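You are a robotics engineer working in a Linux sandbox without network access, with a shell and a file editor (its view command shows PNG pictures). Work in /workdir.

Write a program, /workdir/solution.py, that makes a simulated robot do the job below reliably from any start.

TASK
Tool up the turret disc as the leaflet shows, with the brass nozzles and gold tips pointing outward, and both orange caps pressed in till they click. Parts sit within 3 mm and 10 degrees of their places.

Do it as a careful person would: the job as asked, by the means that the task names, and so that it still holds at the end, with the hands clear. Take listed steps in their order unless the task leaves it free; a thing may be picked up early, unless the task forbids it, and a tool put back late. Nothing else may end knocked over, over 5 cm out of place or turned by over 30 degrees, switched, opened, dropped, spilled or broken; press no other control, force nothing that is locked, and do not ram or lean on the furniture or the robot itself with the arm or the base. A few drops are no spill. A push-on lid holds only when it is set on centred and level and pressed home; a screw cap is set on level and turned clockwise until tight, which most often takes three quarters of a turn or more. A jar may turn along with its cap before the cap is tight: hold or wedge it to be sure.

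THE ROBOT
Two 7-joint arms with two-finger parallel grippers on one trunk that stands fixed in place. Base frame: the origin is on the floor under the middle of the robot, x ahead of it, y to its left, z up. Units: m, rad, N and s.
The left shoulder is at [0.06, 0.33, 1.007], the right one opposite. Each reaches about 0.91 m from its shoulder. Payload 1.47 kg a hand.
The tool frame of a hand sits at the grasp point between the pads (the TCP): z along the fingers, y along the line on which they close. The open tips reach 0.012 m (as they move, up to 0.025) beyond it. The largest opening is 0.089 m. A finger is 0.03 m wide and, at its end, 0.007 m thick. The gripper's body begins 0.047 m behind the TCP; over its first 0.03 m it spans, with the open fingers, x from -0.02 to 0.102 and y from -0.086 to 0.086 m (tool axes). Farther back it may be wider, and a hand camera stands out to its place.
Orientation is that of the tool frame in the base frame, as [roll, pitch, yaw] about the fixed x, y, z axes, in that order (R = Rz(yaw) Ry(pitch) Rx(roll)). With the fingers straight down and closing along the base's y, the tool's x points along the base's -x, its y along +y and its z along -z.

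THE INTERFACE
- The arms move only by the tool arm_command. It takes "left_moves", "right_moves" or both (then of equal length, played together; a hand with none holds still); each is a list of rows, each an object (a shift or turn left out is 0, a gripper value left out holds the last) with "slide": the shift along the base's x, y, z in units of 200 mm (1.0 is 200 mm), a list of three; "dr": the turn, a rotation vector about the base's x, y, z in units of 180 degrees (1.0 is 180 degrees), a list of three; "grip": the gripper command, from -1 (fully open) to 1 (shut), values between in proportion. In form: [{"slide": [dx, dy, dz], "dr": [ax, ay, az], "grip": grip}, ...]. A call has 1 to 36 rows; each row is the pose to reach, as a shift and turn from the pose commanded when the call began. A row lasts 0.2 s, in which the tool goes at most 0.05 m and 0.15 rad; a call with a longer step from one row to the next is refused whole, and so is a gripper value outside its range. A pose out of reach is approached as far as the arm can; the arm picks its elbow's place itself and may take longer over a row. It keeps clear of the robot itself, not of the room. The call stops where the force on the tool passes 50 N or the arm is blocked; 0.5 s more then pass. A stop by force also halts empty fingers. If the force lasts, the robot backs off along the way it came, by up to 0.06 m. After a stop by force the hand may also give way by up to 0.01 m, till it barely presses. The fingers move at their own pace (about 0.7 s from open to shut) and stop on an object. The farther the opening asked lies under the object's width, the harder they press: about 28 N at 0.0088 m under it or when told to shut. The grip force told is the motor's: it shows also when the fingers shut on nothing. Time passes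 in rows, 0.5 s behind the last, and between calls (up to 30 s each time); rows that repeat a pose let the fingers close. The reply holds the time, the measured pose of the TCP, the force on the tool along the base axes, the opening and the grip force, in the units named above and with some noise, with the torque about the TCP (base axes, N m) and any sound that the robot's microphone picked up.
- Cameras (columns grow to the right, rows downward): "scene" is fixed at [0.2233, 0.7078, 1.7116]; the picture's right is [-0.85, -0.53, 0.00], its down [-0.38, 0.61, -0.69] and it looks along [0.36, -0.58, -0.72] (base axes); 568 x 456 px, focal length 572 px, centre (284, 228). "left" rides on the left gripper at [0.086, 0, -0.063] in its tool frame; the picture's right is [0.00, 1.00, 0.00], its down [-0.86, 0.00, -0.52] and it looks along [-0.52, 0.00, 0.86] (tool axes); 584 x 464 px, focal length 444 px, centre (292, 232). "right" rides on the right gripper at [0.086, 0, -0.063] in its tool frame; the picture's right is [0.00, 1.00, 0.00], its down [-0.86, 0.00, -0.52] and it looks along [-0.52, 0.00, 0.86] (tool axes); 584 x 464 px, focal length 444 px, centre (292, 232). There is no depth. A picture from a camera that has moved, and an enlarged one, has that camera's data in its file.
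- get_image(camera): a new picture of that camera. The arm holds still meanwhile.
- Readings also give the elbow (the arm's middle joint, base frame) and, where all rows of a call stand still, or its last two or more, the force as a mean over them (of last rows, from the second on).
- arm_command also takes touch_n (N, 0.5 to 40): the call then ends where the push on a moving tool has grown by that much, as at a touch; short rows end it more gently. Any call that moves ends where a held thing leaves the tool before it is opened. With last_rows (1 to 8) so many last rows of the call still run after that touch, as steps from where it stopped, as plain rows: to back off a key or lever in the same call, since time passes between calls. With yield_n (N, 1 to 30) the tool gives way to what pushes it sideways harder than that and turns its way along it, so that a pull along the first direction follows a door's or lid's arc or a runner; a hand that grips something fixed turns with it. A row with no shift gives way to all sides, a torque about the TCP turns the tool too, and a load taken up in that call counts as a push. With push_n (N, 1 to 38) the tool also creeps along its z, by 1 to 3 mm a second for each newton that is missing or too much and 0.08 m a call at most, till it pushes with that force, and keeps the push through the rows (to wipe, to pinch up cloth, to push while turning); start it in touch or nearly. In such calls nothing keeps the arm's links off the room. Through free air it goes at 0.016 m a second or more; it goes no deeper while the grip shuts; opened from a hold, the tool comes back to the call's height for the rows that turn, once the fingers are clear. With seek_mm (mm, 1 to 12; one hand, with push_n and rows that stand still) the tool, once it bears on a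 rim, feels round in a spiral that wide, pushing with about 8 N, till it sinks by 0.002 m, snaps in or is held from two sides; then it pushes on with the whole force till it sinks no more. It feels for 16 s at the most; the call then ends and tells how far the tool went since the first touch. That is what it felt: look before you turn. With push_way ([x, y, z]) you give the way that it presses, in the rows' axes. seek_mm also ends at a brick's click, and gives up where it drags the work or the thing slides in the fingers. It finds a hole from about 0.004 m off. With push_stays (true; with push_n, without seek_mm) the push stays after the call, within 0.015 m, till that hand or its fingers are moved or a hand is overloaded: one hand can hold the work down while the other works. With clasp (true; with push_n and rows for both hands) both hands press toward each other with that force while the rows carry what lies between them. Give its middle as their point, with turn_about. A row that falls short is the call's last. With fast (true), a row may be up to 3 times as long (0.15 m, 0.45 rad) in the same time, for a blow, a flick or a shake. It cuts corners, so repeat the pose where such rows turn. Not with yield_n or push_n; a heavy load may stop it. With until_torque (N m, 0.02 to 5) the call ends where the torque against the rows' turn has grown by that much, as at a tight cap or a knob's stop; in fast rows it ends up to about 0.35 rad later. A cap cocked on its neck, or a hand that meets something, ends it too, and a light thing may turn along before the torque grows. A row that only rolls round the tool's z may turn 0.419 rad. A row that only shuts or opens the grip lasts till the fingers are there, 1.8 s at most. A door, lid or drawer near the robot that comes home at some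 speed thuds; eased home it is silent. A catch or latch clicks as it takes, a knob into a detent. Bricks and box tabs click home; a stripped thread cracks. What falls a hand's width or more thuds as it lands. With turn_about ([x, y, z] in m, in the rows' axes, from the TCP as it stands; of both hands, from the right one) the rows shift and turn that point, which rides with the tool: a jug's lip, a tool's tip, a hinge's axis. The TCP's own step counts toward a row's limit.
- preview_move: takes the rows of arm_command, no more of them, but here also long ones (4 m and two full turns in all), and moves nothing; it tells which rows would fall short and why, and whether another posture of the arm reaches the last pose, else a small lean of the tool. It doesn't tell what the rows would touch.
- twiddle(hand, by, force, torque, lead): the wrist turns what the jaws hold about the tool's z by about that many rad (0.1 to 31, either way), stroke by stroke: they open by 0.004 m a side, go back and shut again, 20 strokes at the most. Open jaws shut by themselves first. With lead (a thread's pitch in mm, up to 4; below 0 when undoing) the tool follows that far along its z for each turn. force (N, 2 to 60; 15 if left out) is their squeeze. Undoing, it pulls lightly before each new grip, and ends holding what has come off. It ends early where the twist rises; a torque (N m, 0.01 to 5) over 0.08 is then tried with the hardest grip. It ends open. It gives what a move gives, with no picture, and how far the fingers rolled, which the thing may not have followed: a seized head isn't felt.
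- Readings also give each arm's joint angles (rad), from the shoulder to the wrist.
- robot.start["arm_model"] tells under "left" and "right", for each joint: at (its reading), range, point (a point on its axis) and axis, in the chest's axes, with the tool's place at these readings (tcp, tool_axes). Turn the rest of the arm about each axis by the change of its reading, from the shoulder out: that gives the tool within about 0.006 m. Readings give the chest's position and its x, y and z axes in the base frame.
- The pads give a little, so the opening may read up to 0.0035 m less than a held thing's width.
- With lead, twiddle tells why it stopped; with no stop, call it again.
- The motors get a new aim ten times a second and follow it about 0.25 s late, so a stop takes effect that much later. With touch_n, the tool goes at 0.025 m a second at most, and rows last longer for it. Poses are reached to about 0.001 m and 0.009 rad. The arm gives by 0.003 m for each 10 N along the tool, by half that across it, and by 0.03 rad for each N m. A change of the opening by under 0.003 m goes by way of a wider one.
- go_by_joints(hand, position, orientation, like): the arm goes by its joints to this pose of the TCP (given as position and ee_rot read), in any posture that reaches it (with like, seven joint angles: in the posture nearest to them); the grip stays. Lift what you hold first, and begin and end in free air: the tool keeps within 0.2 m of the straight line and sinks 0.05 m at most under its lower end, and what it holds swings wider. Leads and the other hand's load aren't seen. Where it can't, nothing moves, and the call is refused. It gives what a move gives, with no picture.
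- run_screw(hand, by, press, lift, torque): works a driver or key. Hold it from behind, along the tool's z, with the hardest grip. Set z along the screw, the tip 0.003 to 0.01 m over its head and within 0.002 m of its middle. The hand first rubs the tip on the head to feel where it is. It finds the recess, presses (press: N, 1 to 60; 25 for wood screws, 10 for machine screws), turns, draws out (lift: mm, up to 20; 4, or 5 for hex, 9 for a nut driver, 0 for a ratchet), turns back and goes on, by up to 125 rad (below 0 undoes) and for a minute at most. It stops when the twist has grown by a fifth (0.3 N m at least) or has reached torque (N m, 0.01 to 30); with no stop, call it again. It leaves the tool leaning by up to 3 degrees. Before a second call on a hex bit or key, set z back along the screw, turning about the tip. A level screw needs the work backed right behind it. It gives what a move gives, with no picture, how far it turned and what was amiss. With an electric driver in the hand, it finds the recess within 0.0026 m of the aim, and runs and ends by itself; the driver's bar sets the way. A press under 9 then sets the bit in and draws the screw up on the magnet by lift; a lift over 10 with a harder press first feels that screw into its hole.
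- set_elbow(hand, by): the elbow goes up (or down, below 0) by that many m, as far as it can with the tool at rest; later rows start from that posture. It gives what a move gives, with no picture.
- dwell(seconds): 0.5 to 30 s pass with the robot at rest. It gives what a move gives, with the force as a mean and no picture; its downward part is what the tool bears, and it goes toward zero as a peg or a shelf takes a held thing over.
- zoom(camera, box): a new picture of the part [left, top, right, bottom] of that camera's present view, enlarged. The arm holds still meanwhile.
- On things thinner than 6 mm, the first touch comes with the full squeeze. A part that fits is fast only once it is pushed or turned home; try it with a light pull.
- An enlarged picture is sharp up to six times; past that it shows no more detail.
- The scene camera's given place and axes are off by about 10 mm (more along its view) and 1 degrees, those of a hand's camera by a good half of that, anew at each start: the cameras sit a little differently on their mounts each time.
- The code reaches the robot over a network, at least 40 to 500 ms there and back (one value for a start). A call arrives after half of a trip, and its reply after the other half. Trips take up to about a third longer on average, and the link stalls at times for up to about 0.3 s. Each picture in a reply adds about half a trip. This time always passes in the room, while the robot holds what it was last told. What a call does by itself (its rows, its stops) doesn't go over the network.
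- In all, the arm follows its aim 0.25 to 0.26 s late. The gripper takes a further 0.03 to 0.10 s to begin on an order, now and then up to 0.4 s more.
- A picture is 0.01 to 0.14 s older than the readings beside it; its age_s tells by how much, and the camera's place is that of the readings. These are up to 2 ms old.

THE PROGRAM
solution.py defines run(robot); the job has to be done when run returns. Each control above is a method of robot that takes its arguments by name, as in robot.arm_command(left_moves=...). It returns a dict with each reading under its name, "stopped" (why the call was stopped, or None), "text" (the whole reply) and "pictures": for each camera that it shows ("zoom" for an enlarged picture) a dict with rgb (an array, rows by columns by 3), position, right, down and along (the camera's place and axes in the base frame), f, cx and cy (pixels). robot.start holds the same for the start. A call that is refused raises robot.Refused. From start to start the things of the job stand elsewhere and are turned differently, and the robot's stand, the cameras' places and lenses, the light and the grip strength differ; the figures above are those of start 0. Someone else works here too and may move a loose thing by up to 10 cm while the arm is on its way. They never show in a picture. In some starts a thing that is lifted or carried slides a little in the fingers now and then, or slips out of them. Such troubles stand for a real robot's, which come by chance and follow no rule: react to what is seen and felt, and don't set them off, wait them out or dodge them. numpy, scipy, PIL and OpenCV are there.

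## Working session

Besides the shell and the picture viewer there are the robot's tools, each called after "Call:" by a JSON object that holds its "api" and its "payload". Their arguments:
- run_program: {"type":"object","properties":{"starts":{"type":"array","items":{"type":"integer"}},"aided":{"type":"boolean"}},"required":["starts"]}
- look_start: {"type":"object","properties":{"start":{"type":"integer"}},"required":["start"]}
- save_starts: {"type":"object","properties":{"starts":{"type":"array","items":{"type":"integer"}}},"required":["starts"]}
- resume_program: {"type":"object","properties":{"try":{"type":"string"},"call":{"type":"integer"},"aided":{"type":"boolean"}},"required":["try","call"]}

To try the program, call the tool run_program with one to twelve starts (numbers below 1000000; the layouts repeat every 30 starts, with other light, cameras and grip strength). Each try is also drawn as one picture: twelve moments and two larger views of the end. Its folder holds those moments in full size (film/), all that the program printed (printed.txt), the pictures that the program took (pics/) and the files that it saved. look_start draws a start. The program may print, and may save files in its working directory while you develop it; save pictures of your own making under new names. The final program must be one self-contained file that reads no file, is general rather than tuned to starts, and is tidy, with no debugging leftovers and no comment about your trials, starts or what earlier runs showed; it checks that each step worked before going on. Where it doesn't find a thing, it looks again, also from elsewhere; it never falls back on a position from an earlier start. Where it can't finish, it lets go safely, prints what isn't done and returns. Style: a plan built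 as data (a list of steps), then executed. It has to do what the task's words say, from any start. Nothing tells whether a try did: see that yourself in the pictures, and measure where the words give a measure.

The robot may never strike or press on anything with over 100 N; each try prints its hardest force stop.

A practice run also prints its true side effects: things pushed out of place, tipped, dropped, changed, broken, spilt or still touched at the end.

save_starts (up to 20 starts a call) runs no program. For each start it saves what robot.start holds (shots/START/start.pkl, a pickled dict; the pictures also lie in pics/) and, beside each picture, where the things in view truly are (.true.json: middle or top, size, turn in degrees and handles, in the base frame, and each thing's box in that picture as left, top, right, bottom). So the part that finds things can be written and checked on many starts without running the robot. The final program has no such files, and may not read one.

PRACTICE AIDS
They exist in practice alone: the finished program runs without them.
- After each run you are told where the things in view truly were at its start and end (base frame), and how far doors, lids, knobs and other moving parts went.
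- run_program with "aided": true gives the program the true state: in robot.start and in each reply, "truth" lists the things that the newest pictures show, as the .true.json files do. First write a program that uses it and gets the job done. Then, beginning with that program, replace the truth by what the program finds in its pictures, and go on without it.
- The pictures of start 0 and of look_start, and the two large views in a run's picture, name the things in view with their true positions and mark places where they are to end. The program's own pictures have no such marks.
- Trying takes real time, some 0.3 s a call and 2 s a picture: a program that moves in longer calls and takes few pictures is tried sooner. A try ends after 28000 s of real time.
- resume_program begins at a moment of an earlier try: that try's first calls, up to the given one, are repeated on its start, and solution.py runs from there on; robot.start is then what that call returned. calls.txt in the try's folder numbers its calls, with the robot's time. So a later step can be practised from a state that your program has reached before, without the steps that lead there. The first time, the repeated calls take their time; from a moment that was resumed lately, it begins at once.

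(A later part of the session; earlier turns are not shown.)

```bash
cd /workdir; ls; ls dev runs shots; cat dev/base.py; cat dev/e6.py
```

```text
dev
mont.py
pics
runs
shots
solution.py
start0
dev:
base.py
cal1.py
e1.py
e2.py
e3.py
e4.py
e5.py
e6.py
meas.py
vis.py

runs:
001_start0
003_start0
004_start0
005_start0
006_start0
007_start0
008_start0
009_start0
010_start1
010_start2
010_start3
010_start4

shots:
0
1
10
11
12
13
14
15
16
17
18
19
2
3
4
5
6
7
8
9
import numpy as np, pickle, cv2
from scipy.spatial.transform import Rotation as Rot
def hand_axes(h,l):
    h,l=np.radians([h,l])
    x=np.array([np.cos(l)*np.cos(h),np.cos(l)*np.sin(h),np.sin(l)])
    z=np.array([np.sin(l)*np.cos(h),np.sin(l)*np.sin(h),-np.cos(l)])
    return np.column_stack([x,np.cross(z,x),z])
LOG=[]
class Arm:
    def __init__(s,robot,side):
        s.robot,s.side=robot,side; s.take(robot.start)
    def take(s,r):
        s.r=r; s.p=np.array(r[s.side+'_position']); s.R=Rot.from_euler('xyz',r[s.side+'_ee_rot']).as_matrix()
        s.q=np.array(r[s.side+'_joint angles']); s.f=np.array(r[s.side+'_force']); s.gap=r[s.side+'_finger_gap']
        return r
    def show(s,t=''):
        r=s.r
        print(t,s.side,'t',r['time'],'p',s.p,'rot',r[s.side+'_ee_rot'],'F',s.f,'T',r[s.side+'_wrist_torque'],'gap',s.gap,r[s.side+'_grip_force'],'q',s.q,r['stopped'],{k:v for k,v in r.items() if not any(k.startswith(a) for a in ('left_','right_','chest','time','text','stopped','pictures','truth','arm_model'))})
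    def cmd(s,rows,**k):
        return s.take(s.robot.arm_command(**{s.side+'_moves':rows},**k))
    def go(s,p,R=None,grip=None,step=0.04,hold=2,**k):
        d=np.array(p)-s.p
        w=np.zeros(3) if R is None else Rot.from_matrix(R@s.R.T).as_rotvec()
        n=int(max(1,np.ceil(np.linalg.norm(d)/step),np.ceil(np.linalg.norm(w)/0.13)))
        rows=[dict(slide=list(d*min(1,(i+1)/n)/0.2),dr=list(w*min(1,(i+1)/n)/np.pi)) for i in range(n+hold)]
        if grip is not None:
            for r in rows: r['grip']=grip
        return s.cmd(rows,**k)
    def joints(s,p,R,like):
        return s.take(s.robot.go_by_joints(hand=s.side,position=list(p),orientation=list(Rot.from_matrix(R).as_euler('xyz')),like=like))
    def cam_to(s,c,h,l):
        R=hand_axes(h,l); return s.go(np.array(c)-R@[0.086,0,-0.063],R)
    def pic(s,name,box=None,cam=None):
        cam=cam or s.side
        r=s.robot.get_image(camera=cam) if box is None else s.robot.zoom(camera=cam,box=box)
        p=r['pictures'][cam if box is None else 'zoom']
        p=dict(p,name=name,side=cam,tcp=s.p,R=s.R,truth=r.get('truth'),keys=list(r))
        LOG.append(p); cv2.imwrite(name+'.png',p['rgb'][...,::-1]); pickle.dump(LOG,open('log.pkl','wb'))
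        return p
np.set_printoptions(precision=4,suppress=True,linewidth=200)
def G(w): return float(np.clip(1-2*w/0.089,-1,1))
def show(A,t,ref=None):
    r=A.r
    ex={k:v for k,v in r.items() if not any(k.startswith(a) for a in ('left','right','chest','time','text','stopped','pictures','truth','arm_model'))}
    print(t,'t',r['time'],'d' ,((A.p-ref)*1e3).round(1) if ref is not None else A.p,'F',A.f,'T',r[A.side+'_wrist_torque'],'gap',A.gap,r[A.side+'_grip_force'],'q7',A.q[[3,5,6]],(r['stopped'] or '')[:90],ex or '')
def path(A,p,h0,h1,l,grip=None):
    R0=A.R.copy(); d=np.array(p)-A.p
    n=int(max(np.ceil(np.linalg.norm(d)/0.035),np.ceil(abs(h1-h0)/7),3))
    l0=np.degrees(np.arcsin(A.R[2,0]))
    rows=[]
    for i in range(n+1):
        s=min(1,(i+1)/n); Rm=hand_axes(h0+(h1-h0)*s,l0+(l-l0)*s)
        rows.append(dict(slide=list(d*s/0.2),dr=list(Rot.from_matrix(Rm@R0.T).as_rotvec()/np.pi)))
        if grip is not None: rows[-1]['grip']=grip
    A.cmd(rows); A.h=h1
    if A.r['stopped']: show(A,' PATH STOP')
def st(k):
    a=np.radians(180-45*(k-1)); return np.array([0.66+0.09*np.cos(a),0.09*np.sin(a)])
def tr(A,name,near,force=False):
    if not force: return
    q=A.pic(name)
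    T=[t for t in (q['truth'] or []) if np.linalg.norm(np.array(t['centre'])-near)<0.11]
    T.sort(key=lambda t:np.linalg.norm(np.array(t['centre'])-near))
    if T: print('    truth',T[0]['name'],((np.array(T[0]['centre'])-near)*1e3).round(1),T[0]['yaw'],T[0]['tilt'])
    else: print('    truth none')
def run(robot):
    L,R=Arm(robot,'left'),Arm(robot,'right')
    L.joints([0.5,0.36,1.05],hand_axes(0,20),[0,-0.2,0,1.9,0,1.0,0]);L.h=0
    R.joints([0.5,-0.36,1.05],hand_axes(0,20),[0,-0.2,0,1.9,0,1.0,0]);R.h=0
    # name x y low w back lean hp hq station dz(seat-home) depth centre
    jobs=[(L,[('A',0.5978,0.40,0.788,0.044,0.010,15,-20,-20,1,0.016,0.032,0.781),('E',0.6825,0.24,0.788,0.040,0.010,15,0,-45,2,0.016,0.032,0.781),('B',0.598,0.24,0.788,0.044,0.010,15,25,-20,4,0.016,0.032,0.781),
              ('D',0.5975,0.32,0.788,0.042,0.010,22,-90,0,5,0.016,0.032,0.781),('C',0.6827,0.32,0.788,0.044,0.010,22,15,-30,6,0.016,0.032,0.781),('F',0.6825,0.40,0.788,0.044,0.010,15,-90,-45,8,0.016,0.032,0.781),
              ('cap3',0.8,0.285,0.7645,0.022,0.008,18,0,-20,3,0.036,0.012,0.762),('cap7',0.8,0.355,0.7645,0.022,0.008,18,0,-30,7,0.036,0.012,0.762)]),
          (R,[('red',0.585,-0.32,0.7735,0.028,0.008,15,10,10,1,0.058,0.022,0.768),('yel',0.585,-0.395,0.7735,0.028,0.008,22,30,30,4,0.058,0.022,0.768),('grn',0.585,-0.245,0.7735,0.028,0.008,15,20,20,6,0.058,0.022,0.768),
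              ('spot',0.755,-0.245,0.792,0.012,0.008,15,0,20,1,0.056,0.040,0.785),('twist',0.755,-0.32,0.815,0.014,0.008,25,0,30,4,0.056,0.040,0.800),('ream',0.755,-0.395,0.808,0.016,0.008,18,0,20,6,0.056,0.040,0.793),
              ('rough',0.670,-0.395,0.806,0.016,0.008,10,0,-45,2,0.056,0.026,0.79),('cham',0.670,-0.32,0.806,0.016,0.008,10,0,45,8,0.056,0.026,0.79),('fin',0.670,-0.245,0.808,0.016,0.008,20,180,0,5,0.056,0.026,0.79)])]
    for A,parts in jobs:
        for name,x,y,low,w,back,l,hp,hq,k,dz,depth,cz in parts:
            print('==',name)
            Rp,Rq=hand_axes(hp,l),hand_axes(hq,l)
            c=np.array([x,y,cz]); p=np.array([x,y,low])-back*np.array([np.cos(np.radians(hp)),np.sin(np.radians(hp)),0])-Rp@[-0.015,0,0.025]
            off=Rp.T@(c-p); cq=np.r_[st(k),cz+dz]; q=cq-Rq@off
            zs=0.93 if A is L else 1.0
            if name=='fin':
                path(A,[0.6,p[1],0.93],A.h,90,l,grip=G(w+0.02)); path(A,[p[0],p[1],0.885],A.h,hp,l)
            else:
                path(A,[p[0],p[1],0.92],A.h,hp,l,grip=G(w+0.02))
            tr(A,name+'_0',c)
            A.go(p,Rp,step=0.02); show(A,' down',p)
            A.cmd([dict(grip=1)]*2); show(A,' shut',p)
            if abs(A.gap-w)>0.005:
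                print('MISSING',name); A.go([A.p[0],A.p[1],1.0],grip=-1); A.cam_to([0.66,y,1.2],0,31); z=A.pic(name+'_miss'); print([(t['name'],t['centre'],t['yaw'],t['tilt']) for t in z['truth']]); A.h=0; continue
            if name=='fin':
                A.go(p+[0,0,0.035],step=0.01);show(A,' up',p); path(A,[0.6,-0.245,0.97],180,90,l);show(A,' turn',p)
                path(A,[0.7,-0.1,0.99],90,hq,l);path(A,q+[0,0,depth+0.01],hq,hq,l)
            else:
                A.go([p[0],p[1],q[2]+depth+0.055],step=0.015); show(A,' up',p); tr(A,name+'_1',A.p+A.R@off)
                path(A,q+[0,0,depth+0.055],hp,hq,l)
            A.go(q+[0,0,depth+0.005],Rq,step=0.015); show(A,' over',q)
            if A.gap<w-0.005:
                print('LOST',name); robot.dwell(seconds=2); A.go([A.p[0],A.p[1],1.0],grip=-1)
                for i,cc in enumerate(([0.66,y,1.2],[0.66,0,1.2])):
                    A.cam_to(cc,0,31); z=A.pic(name+'_lost%d'%i); print([(t['name'],t['centre'],t['yaw'],t['tilt']) for t in z['truth'] if t['tilt']>3])
                A.h=0; continue
            tr(A,name+'_2',A.p+A.R@off,True)
            A.go(q+[0,0,-0.006],step=0.004,hold=0,touch_n=8); show(A,' in',q)
            if A.p[2]-q[2]>0.004 and name[:3]!='cap':
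                A.cmd([{}]*2,push_n=12,seek_mm=4,push_way=[0,0,-1]); show(A,' seek',q)
            if name[:3]=='cap':
                for f in (14,):
                    A.go(A.p+[0,0,-0.010],step=0.002,hold=0,touch_n=f); show(A,' push',q)
            A.cmd([dict(grip=G(w+0.012))]*2); show(A,' open',q)
            A.go([A.p[0],A.p[1],zs if name!='fin' else 0.95],step=0.02); tr(A,name+'_3',cq)
        path(A,[0.5,0.36 if A is L else -0.36,1.05],A.h,0,20)
    L.cam_to([0.66,0,1.15],-20,31); q=L.pic('end')
    for t in q['truth']: print(t)
    path(L,[0.5,0.36,1.05],-20,0,20)
```

```bash
cd /workdir; cat dev/vis.py; cat dev/cal1.py; cat dev/meas.py; cat mont.py
```

```text
import numpy as np, cv2, pickle
from scipy.spatial.transform import Rotation as Rot
from scipy.optimize import least_squares
from scipy import ndimage as ndi
class View:
    def __init__(s,p,mount=np.zeros(6)):
        s.rgb=p['rgb']; s.f,s.c=p['f'],np.array([p['cx'],p['cy']])-0.5
        s.p0=np.array(p['position']); s.R0=Rot.from_matrix(np.column_stack([p['right'],p['down'],p['along']])).as_matrix()
        s.set(mount); s.img=cv2.GaussianBlur(s.rgb.astype(np.float32),(0,0),0.7)
    def set(s,m):
        s.p=s.p0+s.R0@m[:3]; s.R=s.R0@Rot.from_rotvec(m[3:6]).as_matrix()
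    def px(s,P):
        q=(np.asarray(P)-s.p)@s.R
        return q[...,:2]/q[...,2:]*s.f+s.c
    def ray(s,uv):
        uv=np.asarray(uv,float)
        return np.concatenate([(uv-s.c)/s.f,np.ones(uv.shape[:-1]+(1,))],-1)@s.R.T
    def at(s,uv,z):
        d=s.ray(uv); return s.p+d*((z-s.p[2])/d[...,2:])
    def sample(s,uv):
        uv=uv.astype(np.float32)
        return cv2.remap(s.img,uv[...,0],uv[...,1],cv2.INTER_CUBIC,borderMode=cv2.BORDER_REPLICATE)
    def edges(s,P,N,reach,sign=0):
        uv=s.px(P); T=np.cross(N,[0,0,1.]); t=s.px(P+1e-4*T)-uv; t/=np.linalg.norm(t,axis=1)[:,None]
        n=np.column_stack([t[:,1],-t[:,0]]); n*=np.sign(np.sum(n*(s.px(P+1e-4*N)-uv),1))[:,None]
        k=np.arange(-reach-1,reach+1.01,0.25)
        prof=sum(s.sample(uv[:,None]+n[:,None]*k[None,:,None]+t[:,None]*o) for o in(-1,0,1))/3
        g=(prof[:,4:]-prof[:,:-4]); k=k[2:-2]
        m=np.linalg.norm(g,axis=2)/1.73 if np.all(sign==0) else g.mean(2)*np.reshape(sign,(-1,1))
        i=np.argmax(m*np.exp(-0.5*(k/reach)**2),1).clip(1,len(k)-2); r=np.arange(len(i))
        for _ in range(3):
            i=(i+(m[r,i+1]>m[r,i])-(m[r,i-1]>m[r,i])).clip(1,len(k)-2)
        a,b,c=m[r,i-1],m[r,i],m[r,i+1]
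        off=k[i]+0.25*np.clip(0.5*(a-c)/np.minimum(a-2*b+c,-1e-6),-1,1)
        h,w=s.rgb.shape[:2]
        ok=(uv[:,0]>4)&(uv[:,0]<w-5)&(uv[:,1]>4)&(uv[:,1]<h-5)&(b>4)&(abs(off)<reach)
        return uv+n*off[:,None],n,ok,b
def circle(c,r,n,a0=0,a1=2*np.pi):
    a=a0+(a1-a0)*(np.arange(n)+.5)/n; N=np.column_stack([np.cos(a),np.sin(a),0*a]); return np.array(c)+r*N,N
def line(c,a,half,n):
    N=np.array([np.cos(a),np.sin(a),0]);T=np.array([-N[1],N[0],0])
    return np.array(c)+np.linspace(-half,half,n)[:,None]*T,np.tile(N,(n,1))
def draw(v,pts,scale=2,col=(0,255,0),im=None):
    if im is None: im=cv2.resize(v.rgb[...,::-1],None,fx=scale,fy=scale,interpolation=cv2.INTER_CUBIC)
    for u in pts:
        if np.all(np.abs(u)<5000): cv2.circle(im,tuple(np.round((u+.5)*scale-.5).astype(int)),1,col,-1)
    return im
import sys; sys.path.insert(0,'/workdir/dev'); sys.path.insert(0,'/workdir')
from vis import *
from mont import mont
np.set_printoptions(precision=5,suppress=True,linewidth=200)
log=pickle.load(open(sys.argv[1]+'/log.pkl','rb'))
def model(x):
    cx,cy,z,yaw,ap,bc,br,fl,hr,hz=x
    c=np.array([cx,cy,z]);P=[];N=[];K=[]
    for k in range(8):
        a=yaw+k*np.pi/4;u=np.array([np.cos(a),np.sin(a),0])
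        for j,(p,n) in enumerate((line(c+ap*u,a,0.042,24),circle(c+bc*u,br,16,a-2,a+2),line(c+(bc-fl)*u,a+np.pi,0.004,5))):
            P.append(p);N.append(n);K+=[j]*len(p)
    p,n=circle(c+[0,0,hz],hr,48);P.append(p);N.append(n);K+=[3]*48
    return np.vstack(P),np.vstack(N),np.array(K)
for side in 'lr':
    V=[View(p) for p in log if p['name'].startswith(side+'_d')]
    x=np.r_[np.zeros(6),0.66,0,0.795,0,0.1226,0.090,0.012,0.0075,0.034,0.003,0,0]
    f0=V[0].f
    def setv(x):
        for v in V: v.set(x[:6])
    def px(v,P,x):
        u=(v.px(P)-v.c)/v.f; return u*(1+x[16]+x[17]*np.sum(u*u,1)[:,None])*v.f+v.c
    for reach in (16,12,8,5,3,2,2):
        setv(x);P,N,K=model(x[6:16]); E=[v.edges(P,N,reach) for v in V]
        use=(K==0)|(K==3) if reach>6 else K>=0
        def res(x):
            setv(x);P,N,K=model(x[6:16])
            return np.concatenate([np.sum((px(v,P,x)-e[0])*e[1],1)[e[2]&use] for v,e in zip(V,E)]+[x[:3]/0.01,x[3:6]/0.02,(x[11:14]-[0.09,0.012,0.0075])/0.01,x[16:]/(1e-6 if len(sys.argv)<3 else 1)])
        r=least_squares(res,x,loss='cauchy',f_scale=max(0.25,reach/8),x_scale=0.001);x=r.x
        print(reach,np.median(abs(r.fun)).round(3),x)
    setv(x);P,N,K=model(x[6:16])
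    for v,e in zip(V,E):
        d=np.sum((px(v,P,x)-e[0])*e[1],1); print([ (np.median(d[e[2]&(K==k)]).round(2),np.median(abs(d[e[2]&(K==k)])).round(2)) for k in range(4)].__repr__().replace('np.float64',''))
    mont([draw(v,v.px(P),1) for v in V],f'pics/cal_{side}.png',3)
import sys; sys.path.insert(0,'/workdir/dev'); sys.path.insert(0,'/workdir')
from vis import *
from mont import mont
np.set_printoptions(precision=4,suppress=True,linewidth=200)
M={'left':np.array([-0.00482,0.00428,0.00462,-0.00263,0.00464,-0.0003]),'right':np.array([0.00149,-0.00498,-0.00398,0.00822,0.00044,0.00013])}
log=pickle.load(open('runs/007_start0/log.pkl','rb'))+pickle.load(open('runs/005_start0/log.pkl','rb'))
VV={p['name']:View(p,M[p['side']]) for p in log}
Lv=[VV[k] for k in 'l_t0 l_t1 l_t2 l_t3 l_t4 l_wide l_tray'.split()]
Rv=[VV[k] for k in 'r_t0 r_t1 r_t2 r_t3 r_t4 r_wide r_tray'.split()]
def fit(name,V,model,x,reaches=(8,5,3,2,2)):
    x=np.array(x,float);x0=x.copy()
    for reach in reaches:
        P,N=model(x);E=[v.edges(P,N,reach) for v in V]
        def res(x):
            P,N=model(x); return np.concatenate([np.sum((v.px(P)-e[0])*e[1],1)[e[2]] for v,e in zip(V,E)]+[(x-x0)/0.01])
        r=least_squares(res,x,loss='cauchy',f_scale=max(0.3,reach/8),x_scale=0.001);x=r.x
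    print(name,x,np.median(abs(r.fun)).round(2)); return x
def cat(*a): return np.vstack([i[0] for i in a]),np.vstack([i[1] for i in a])
def rect(c,a,b,yaw=0,n=12): return cat(*[line(np.array(c)+h*np.array([np.cos(yaw+k*np.pi/2),np.sin(yaw+k*np.pi/2),0]),yaw+k*np.pi/2,w*0.8,n) for k,(h,w) in enumerate([(a,b),(b,a)]*2)])
if __name__=='__main__':
  for z in (0.803,0.808):
    for c in ([0.597,0.4],[0.598,0.24],[0.682,0.32]):
        fit('round',Lv,lambda x:cat(circle(x[:3],x[3],40),circle(x[:3],x[4],30)),c+[z,0.022,0.012])
    for c,yaw in (([0.680,0.4],0),([0.68,0.24],0),([0.597,0.318],np.pi/2)):
        fit('square',Lv,lambda x:rect(x[:3],x[3],x[4],yaw),c+[z,0.022,0.02])
  fit('tray',Lv,lambda x:rect(x[:3],x[3],x[4],0,30),[0.64,0.32,0.775,0.085,0.12],(12,8,5,3,2))
  fit('captray',Lv,lambda x:rect(x[:3],x[3],x[4],0,30),[0.8,0.32,0.76,0.025,0.07],(12,8,5,3,2))
  fit('block',Rv,lambda x:rect(x[:3],x[3],x[4],0,30),[0.67,-0.32,0.775,0.125,0.11],(12,8,5,3,2))
  for c in ([0.8,0.355],[0.8,0.285]):
    fit('capfl',Lv,lambda x:circle(x[:3],x[3],40),c+[0.765,0.0155]);fit('captop',Lv,lambda x:circle(x[:3],x[3],40),c+[0.776,0.010],(3,2,2))
  for y,r in ((-0.245,0.009),(-0.32,0.007),(-0.395,0.008)):
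    fit('sleeve',Rv,lambda x:cat(circle(x[:3],x[3],40),circle(x[:3],x[4],30)),[0.585,y,0.786,0.014,r],(3,2,2))
import sys,cv2,numpy as np
def mont(files,out,cols=2,scale=1.0,label=True):
    ims=[]
    for f in files:
        im=cv2.imread(f) if isinstance(f,str) else f
        if scale!=1: im=cv2.resize(im,None,fx=scale,fy=scale,interpolation=cv2.INTER_AREA if scale<1 else cv2.INTER_CUBIC)
        im=im.copy()
        if label and isinstance(f,str): cv2.putText(im,f[-40:],(3,12),0,0.4,(0,255,255),1)
        ims.append(im)
    h=max(i.shape[0] for i in ims);w=max(i.shape[1] for i in ims)
    rows=(len(ims)+cols-1)//cols
    M=np.zeros((h*rows,w*cols,3),np.uint8)
    for k,i in enumerate(ims): M[k//cols*h:k//cols*h+i.shape[0],k%cols*w:k%cols*w+i.shape[1]]=i
    cv2.imwrite(out,M)
if __name__=='__main__':
    mont(sys.argv[4:],sys.argv[1],int(sys.argv[2]),float(sys.argv[3]))
```

View /workdir/start0/pics/000_scene.png

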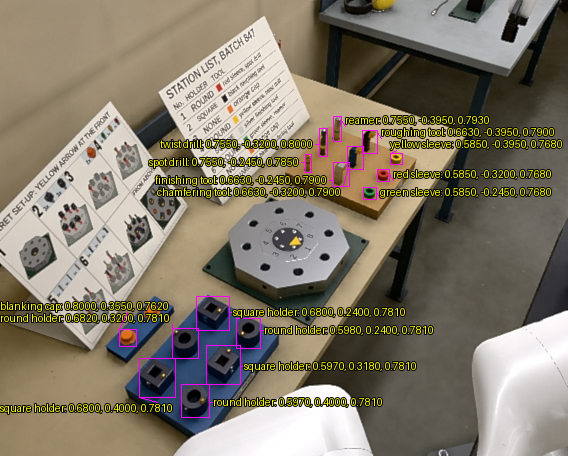

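```bash
cd /workdir; ls runs/005_start0 runs/007_start0 runs/008_start0 runs/010_start1 | head -300 | tr '\n' ' '; python mont.py pics/m1.png 3 1 runs/005_start0/l_wide.png runs/005_start0/l_tray.png runs/005_start0/l_d0.png runs/005_start0/r_wide.png runs/005_start0/r_tray.png runs/005_start0/r_d0.png; cat shots/3/pics/*scene*.true.json | head -60
```

```text
runs/005_start0: calls.txt film film.png l_d0.png l_d1.png l_d2.png l_d3.png l_d4.png l_d5.png l_tray.png l_wide.png log.pkl pics printed.txt r_d0.png r_d1.png r_d2.png r_d3.png r_d4.png r_d5.png r_tray.png r_wide.png solution.py  runs/007_start0: calls.txt film film.png fing_0.png fing_20.png fing_45.png fing_89.png fingx_0.png fingx_20.png fingx_45.png fingx_89.png l_t0.png l_t1.png l_t2.png l_t3.png l_t4.png last.png log.pkl own_0.png own_20.png own_45.png own_89.png pics printed.txt r_t0.png r_t1.png r_t2.png r_t3.png r_t4.png solution.py  runs/008_start0: calls.txt cap_0.png cap_1.png cap_2.png cap_3.png cap_s.png cap_z.png cham_0.png cham_1.png cham_2.png cham_3.png cham_s.png cham_z.png film film.png fin_0.png fin_1.png fin_2.png fin_3.png fin_s.png fin_z.png log.pkl pics printed.txt ream_0.png ream_1.png ream_2.png ream_3.png ream_s.png ream_z.png rh_0.png rh_1.png rh_2.png rh_3.png rh_s.png rh_z.png sh_0.png sh_1.png sh_2.png sh_3.png sh_s.png sh_z.png slv_0.png slv_1.png slv_2.png slv_3.png slv_s.png slv_z.png solution.py spot_0.png spot_1.png spot_2.png spot_3.png spot_s.png spot_z.png twist_0.png twist_1.png twist_2.png twist_3.png twist_s.png twist_z.png  runs/010_start1: A_2.png B_2.png C_2.png D_2.png E_2.png F_2.png calls.txt cap3_2.png cap7_2.png cham_2.png end.png film film.png fin_lost0.png fin_lost1.png grn_2.png log.pkl pics printed.txt ream_2.png red_2.png rough_2.png solution.py spot_2.png twist_2.png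 yel_2.png {"time_s": 0.0, "things": [{"name": "round holder", "centre": [0.598, 0.4, 0.781], "size": [0.044, 0.044, 0.066], "yaw": 180.0, "tilt": 0, "foot_top_z": [0.748, 0.814], "box": [168, 149, 187, 170]}, {"name": "square holder", "centre": [0.598, 0.318, 0.781], "size": [0.044, 0.04, 0.066], "yaw": -90.0, "tilt": 0, "foot_top_z": [0.748, 0.814], "box": [177, 165, 200, 189]}, {"name": "round holder", "centre": [0.598, 0.24, 0.781], "size": [0.044, 0.044, 0.066], "yaw": 90.0, "tilt": 0, "foot_top_z": [0.748, 0.814], "box": [190, 182, 209, 206]}, {"name": "square holder", "centre": [0.681, 0.4, 0.781], "size": [0.044, 0.04, 0.066], "yaw": 180.0, "tilt": 0, "foot_top_z": [0.748, 0.814], "box": [196, 140, 219, 162]}, {"name": "round holder", "centre": [0.683, 0.32, 0.781], "size": [0.044, 0.044, 0.066], "yaw": 0.0, "tilt": 0, "foot_top_z": [0.748, 0.814], "box": [211, 157, 229, 178]}, {"name": "square holder", "centre": [0.681, 0.24, 0.781], "size": [0.044, 0.04, 0.066], "yaw": 180.0, "tilt": 0, "foot_top_z": [0.748, 0.814], "box": [220, 173, 243, 197]}, {"name": "spot drill", "centre": [0.755, -0.245, 0.785], "size": [0.012, 0.012, 0.075], "yaw": -90.0, "tilt": 0, "foot_top_z": [0.748, 0.823], "box": [360, 305, 368, 325]}, {"name": "yellow sleeve", "centre": [0.585, -0.395, 0.768], "size": [0.028, 0.028, 0.036], "yaw": -90.0, "tilt": 0, "foot_top_z": [0.75, 0.786]}, {"name": "twist drill", "centre": [0.755, -0.32, 0.8], "size": [0.014, 0.014, 0.105], "yaw": -90.0, "tilt": 0, "foot_top_z": [0.748, 0.853], "box": [381, 323, 393, 354]}, {"name": "green sleeve", "centre": [0.585, -0.245, 0.768], "size": [0.028, 0.028, 0.036], "yaw": -90.0, "tilt": 0, "foot_top_z": [0.75, 0.786], "box": [280, 345, 294, 350]}, {"name": "reamer", "centre": [0.755, -0.395, 0.793], "size": [0.016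, 0.016, 0.09], "yaw": -90.0, "tilt": 0, "foot_top_z": [0.748, 0.838], "box": [403, 357, 418, 386]}, {"name": "roughing tool", "centre": [0.663, -0.395, 0.79], "size": [0.029, 0.017, 0.085], "yaw": 180.0, "tilt": 0, "foot_top_z": [0.748, 0.833]}, {"name": "finishing tool", "centre": [0.663, -0.245, 0.79], "size": [0.029, 0.017, 0.085], "yaw": 180.0, "tilt": 0, "foot_top_z": [0.748, 0.833], "box": [315, 317, 333, 344]}, {"name": "chamfering tool", "centre": [0.663, -0.32, 0.79], "size": [0.029, 0.017, 0.085], "yaw": 180.0, "tilt": 0, "foot_top_z": [0.748, 0.833], "box": [335, 346, 354, 371]}, {"name": "blanking cap", "centre": [0.8, 0.355, 0.762], "size": [0.031, 0.031, 0.028], "yaw": 180.0, "tilt": 0, "foot_top_z": [0.748, 0.776], "box": [251, 152, 263, 162]}, {"name": "blanking cap", "centre": [0.8, 0.285, 0.762], "size": [0.031, 0.031, 0.028], "yaw": 180.0, "tilt": 0, "foot_top_z": [0.748, 0.776], "box": [262, 166, 274, 177]}]}
```

View /workdir/pics/m1.png

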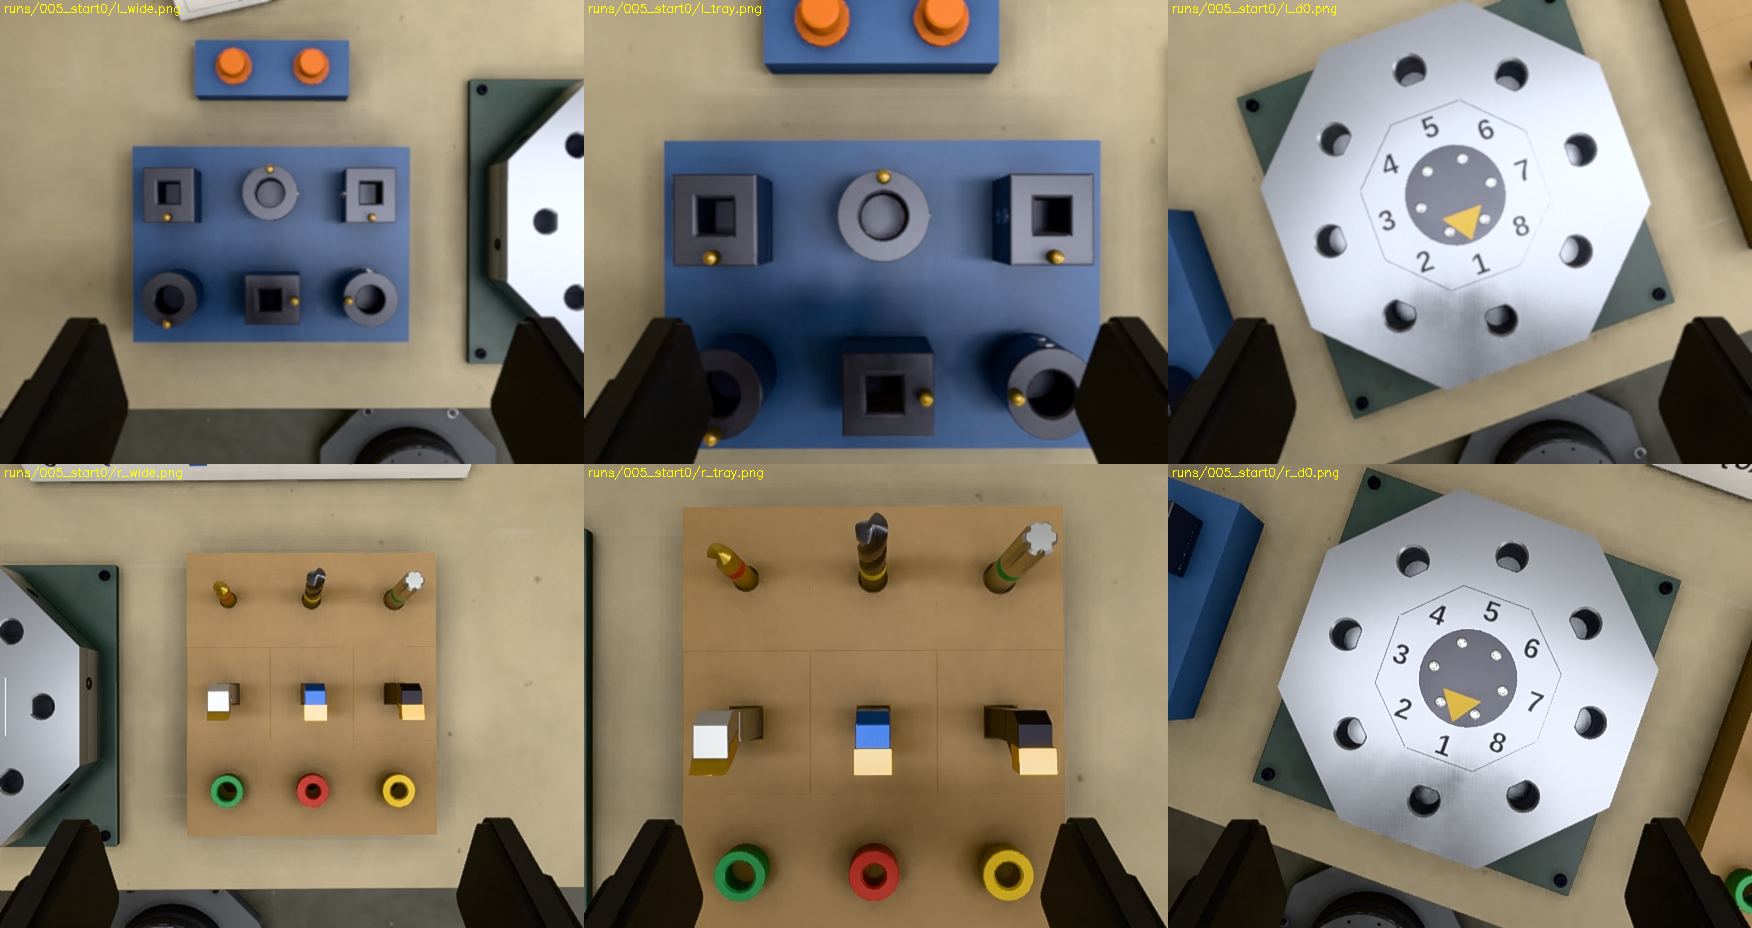

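```bash
cd /workdir; d=runs/008_start0; python mont.py pics/m1.png 4 0.8 $d/rh_1.png $d/sh_1.png $d/cap_1.png $d/slv_1.png $d/spot_1.png $d/twist_1.png $d/ream_1.png $d/cham_1.png $d/fin_1.png; python mont.py pics/m2.png 4 0.8 $d/rh_s.png $d/sh_s.png $d/cap_s.png $d/slv_s.png $d/spot_s.png $d/twist_s.png $d/ream_s.png $d/cham_s.png $d/fin_s.png $d/fin_z.png $d/cham_z.png $d/sh_z.png
```

```text
(no output)
```

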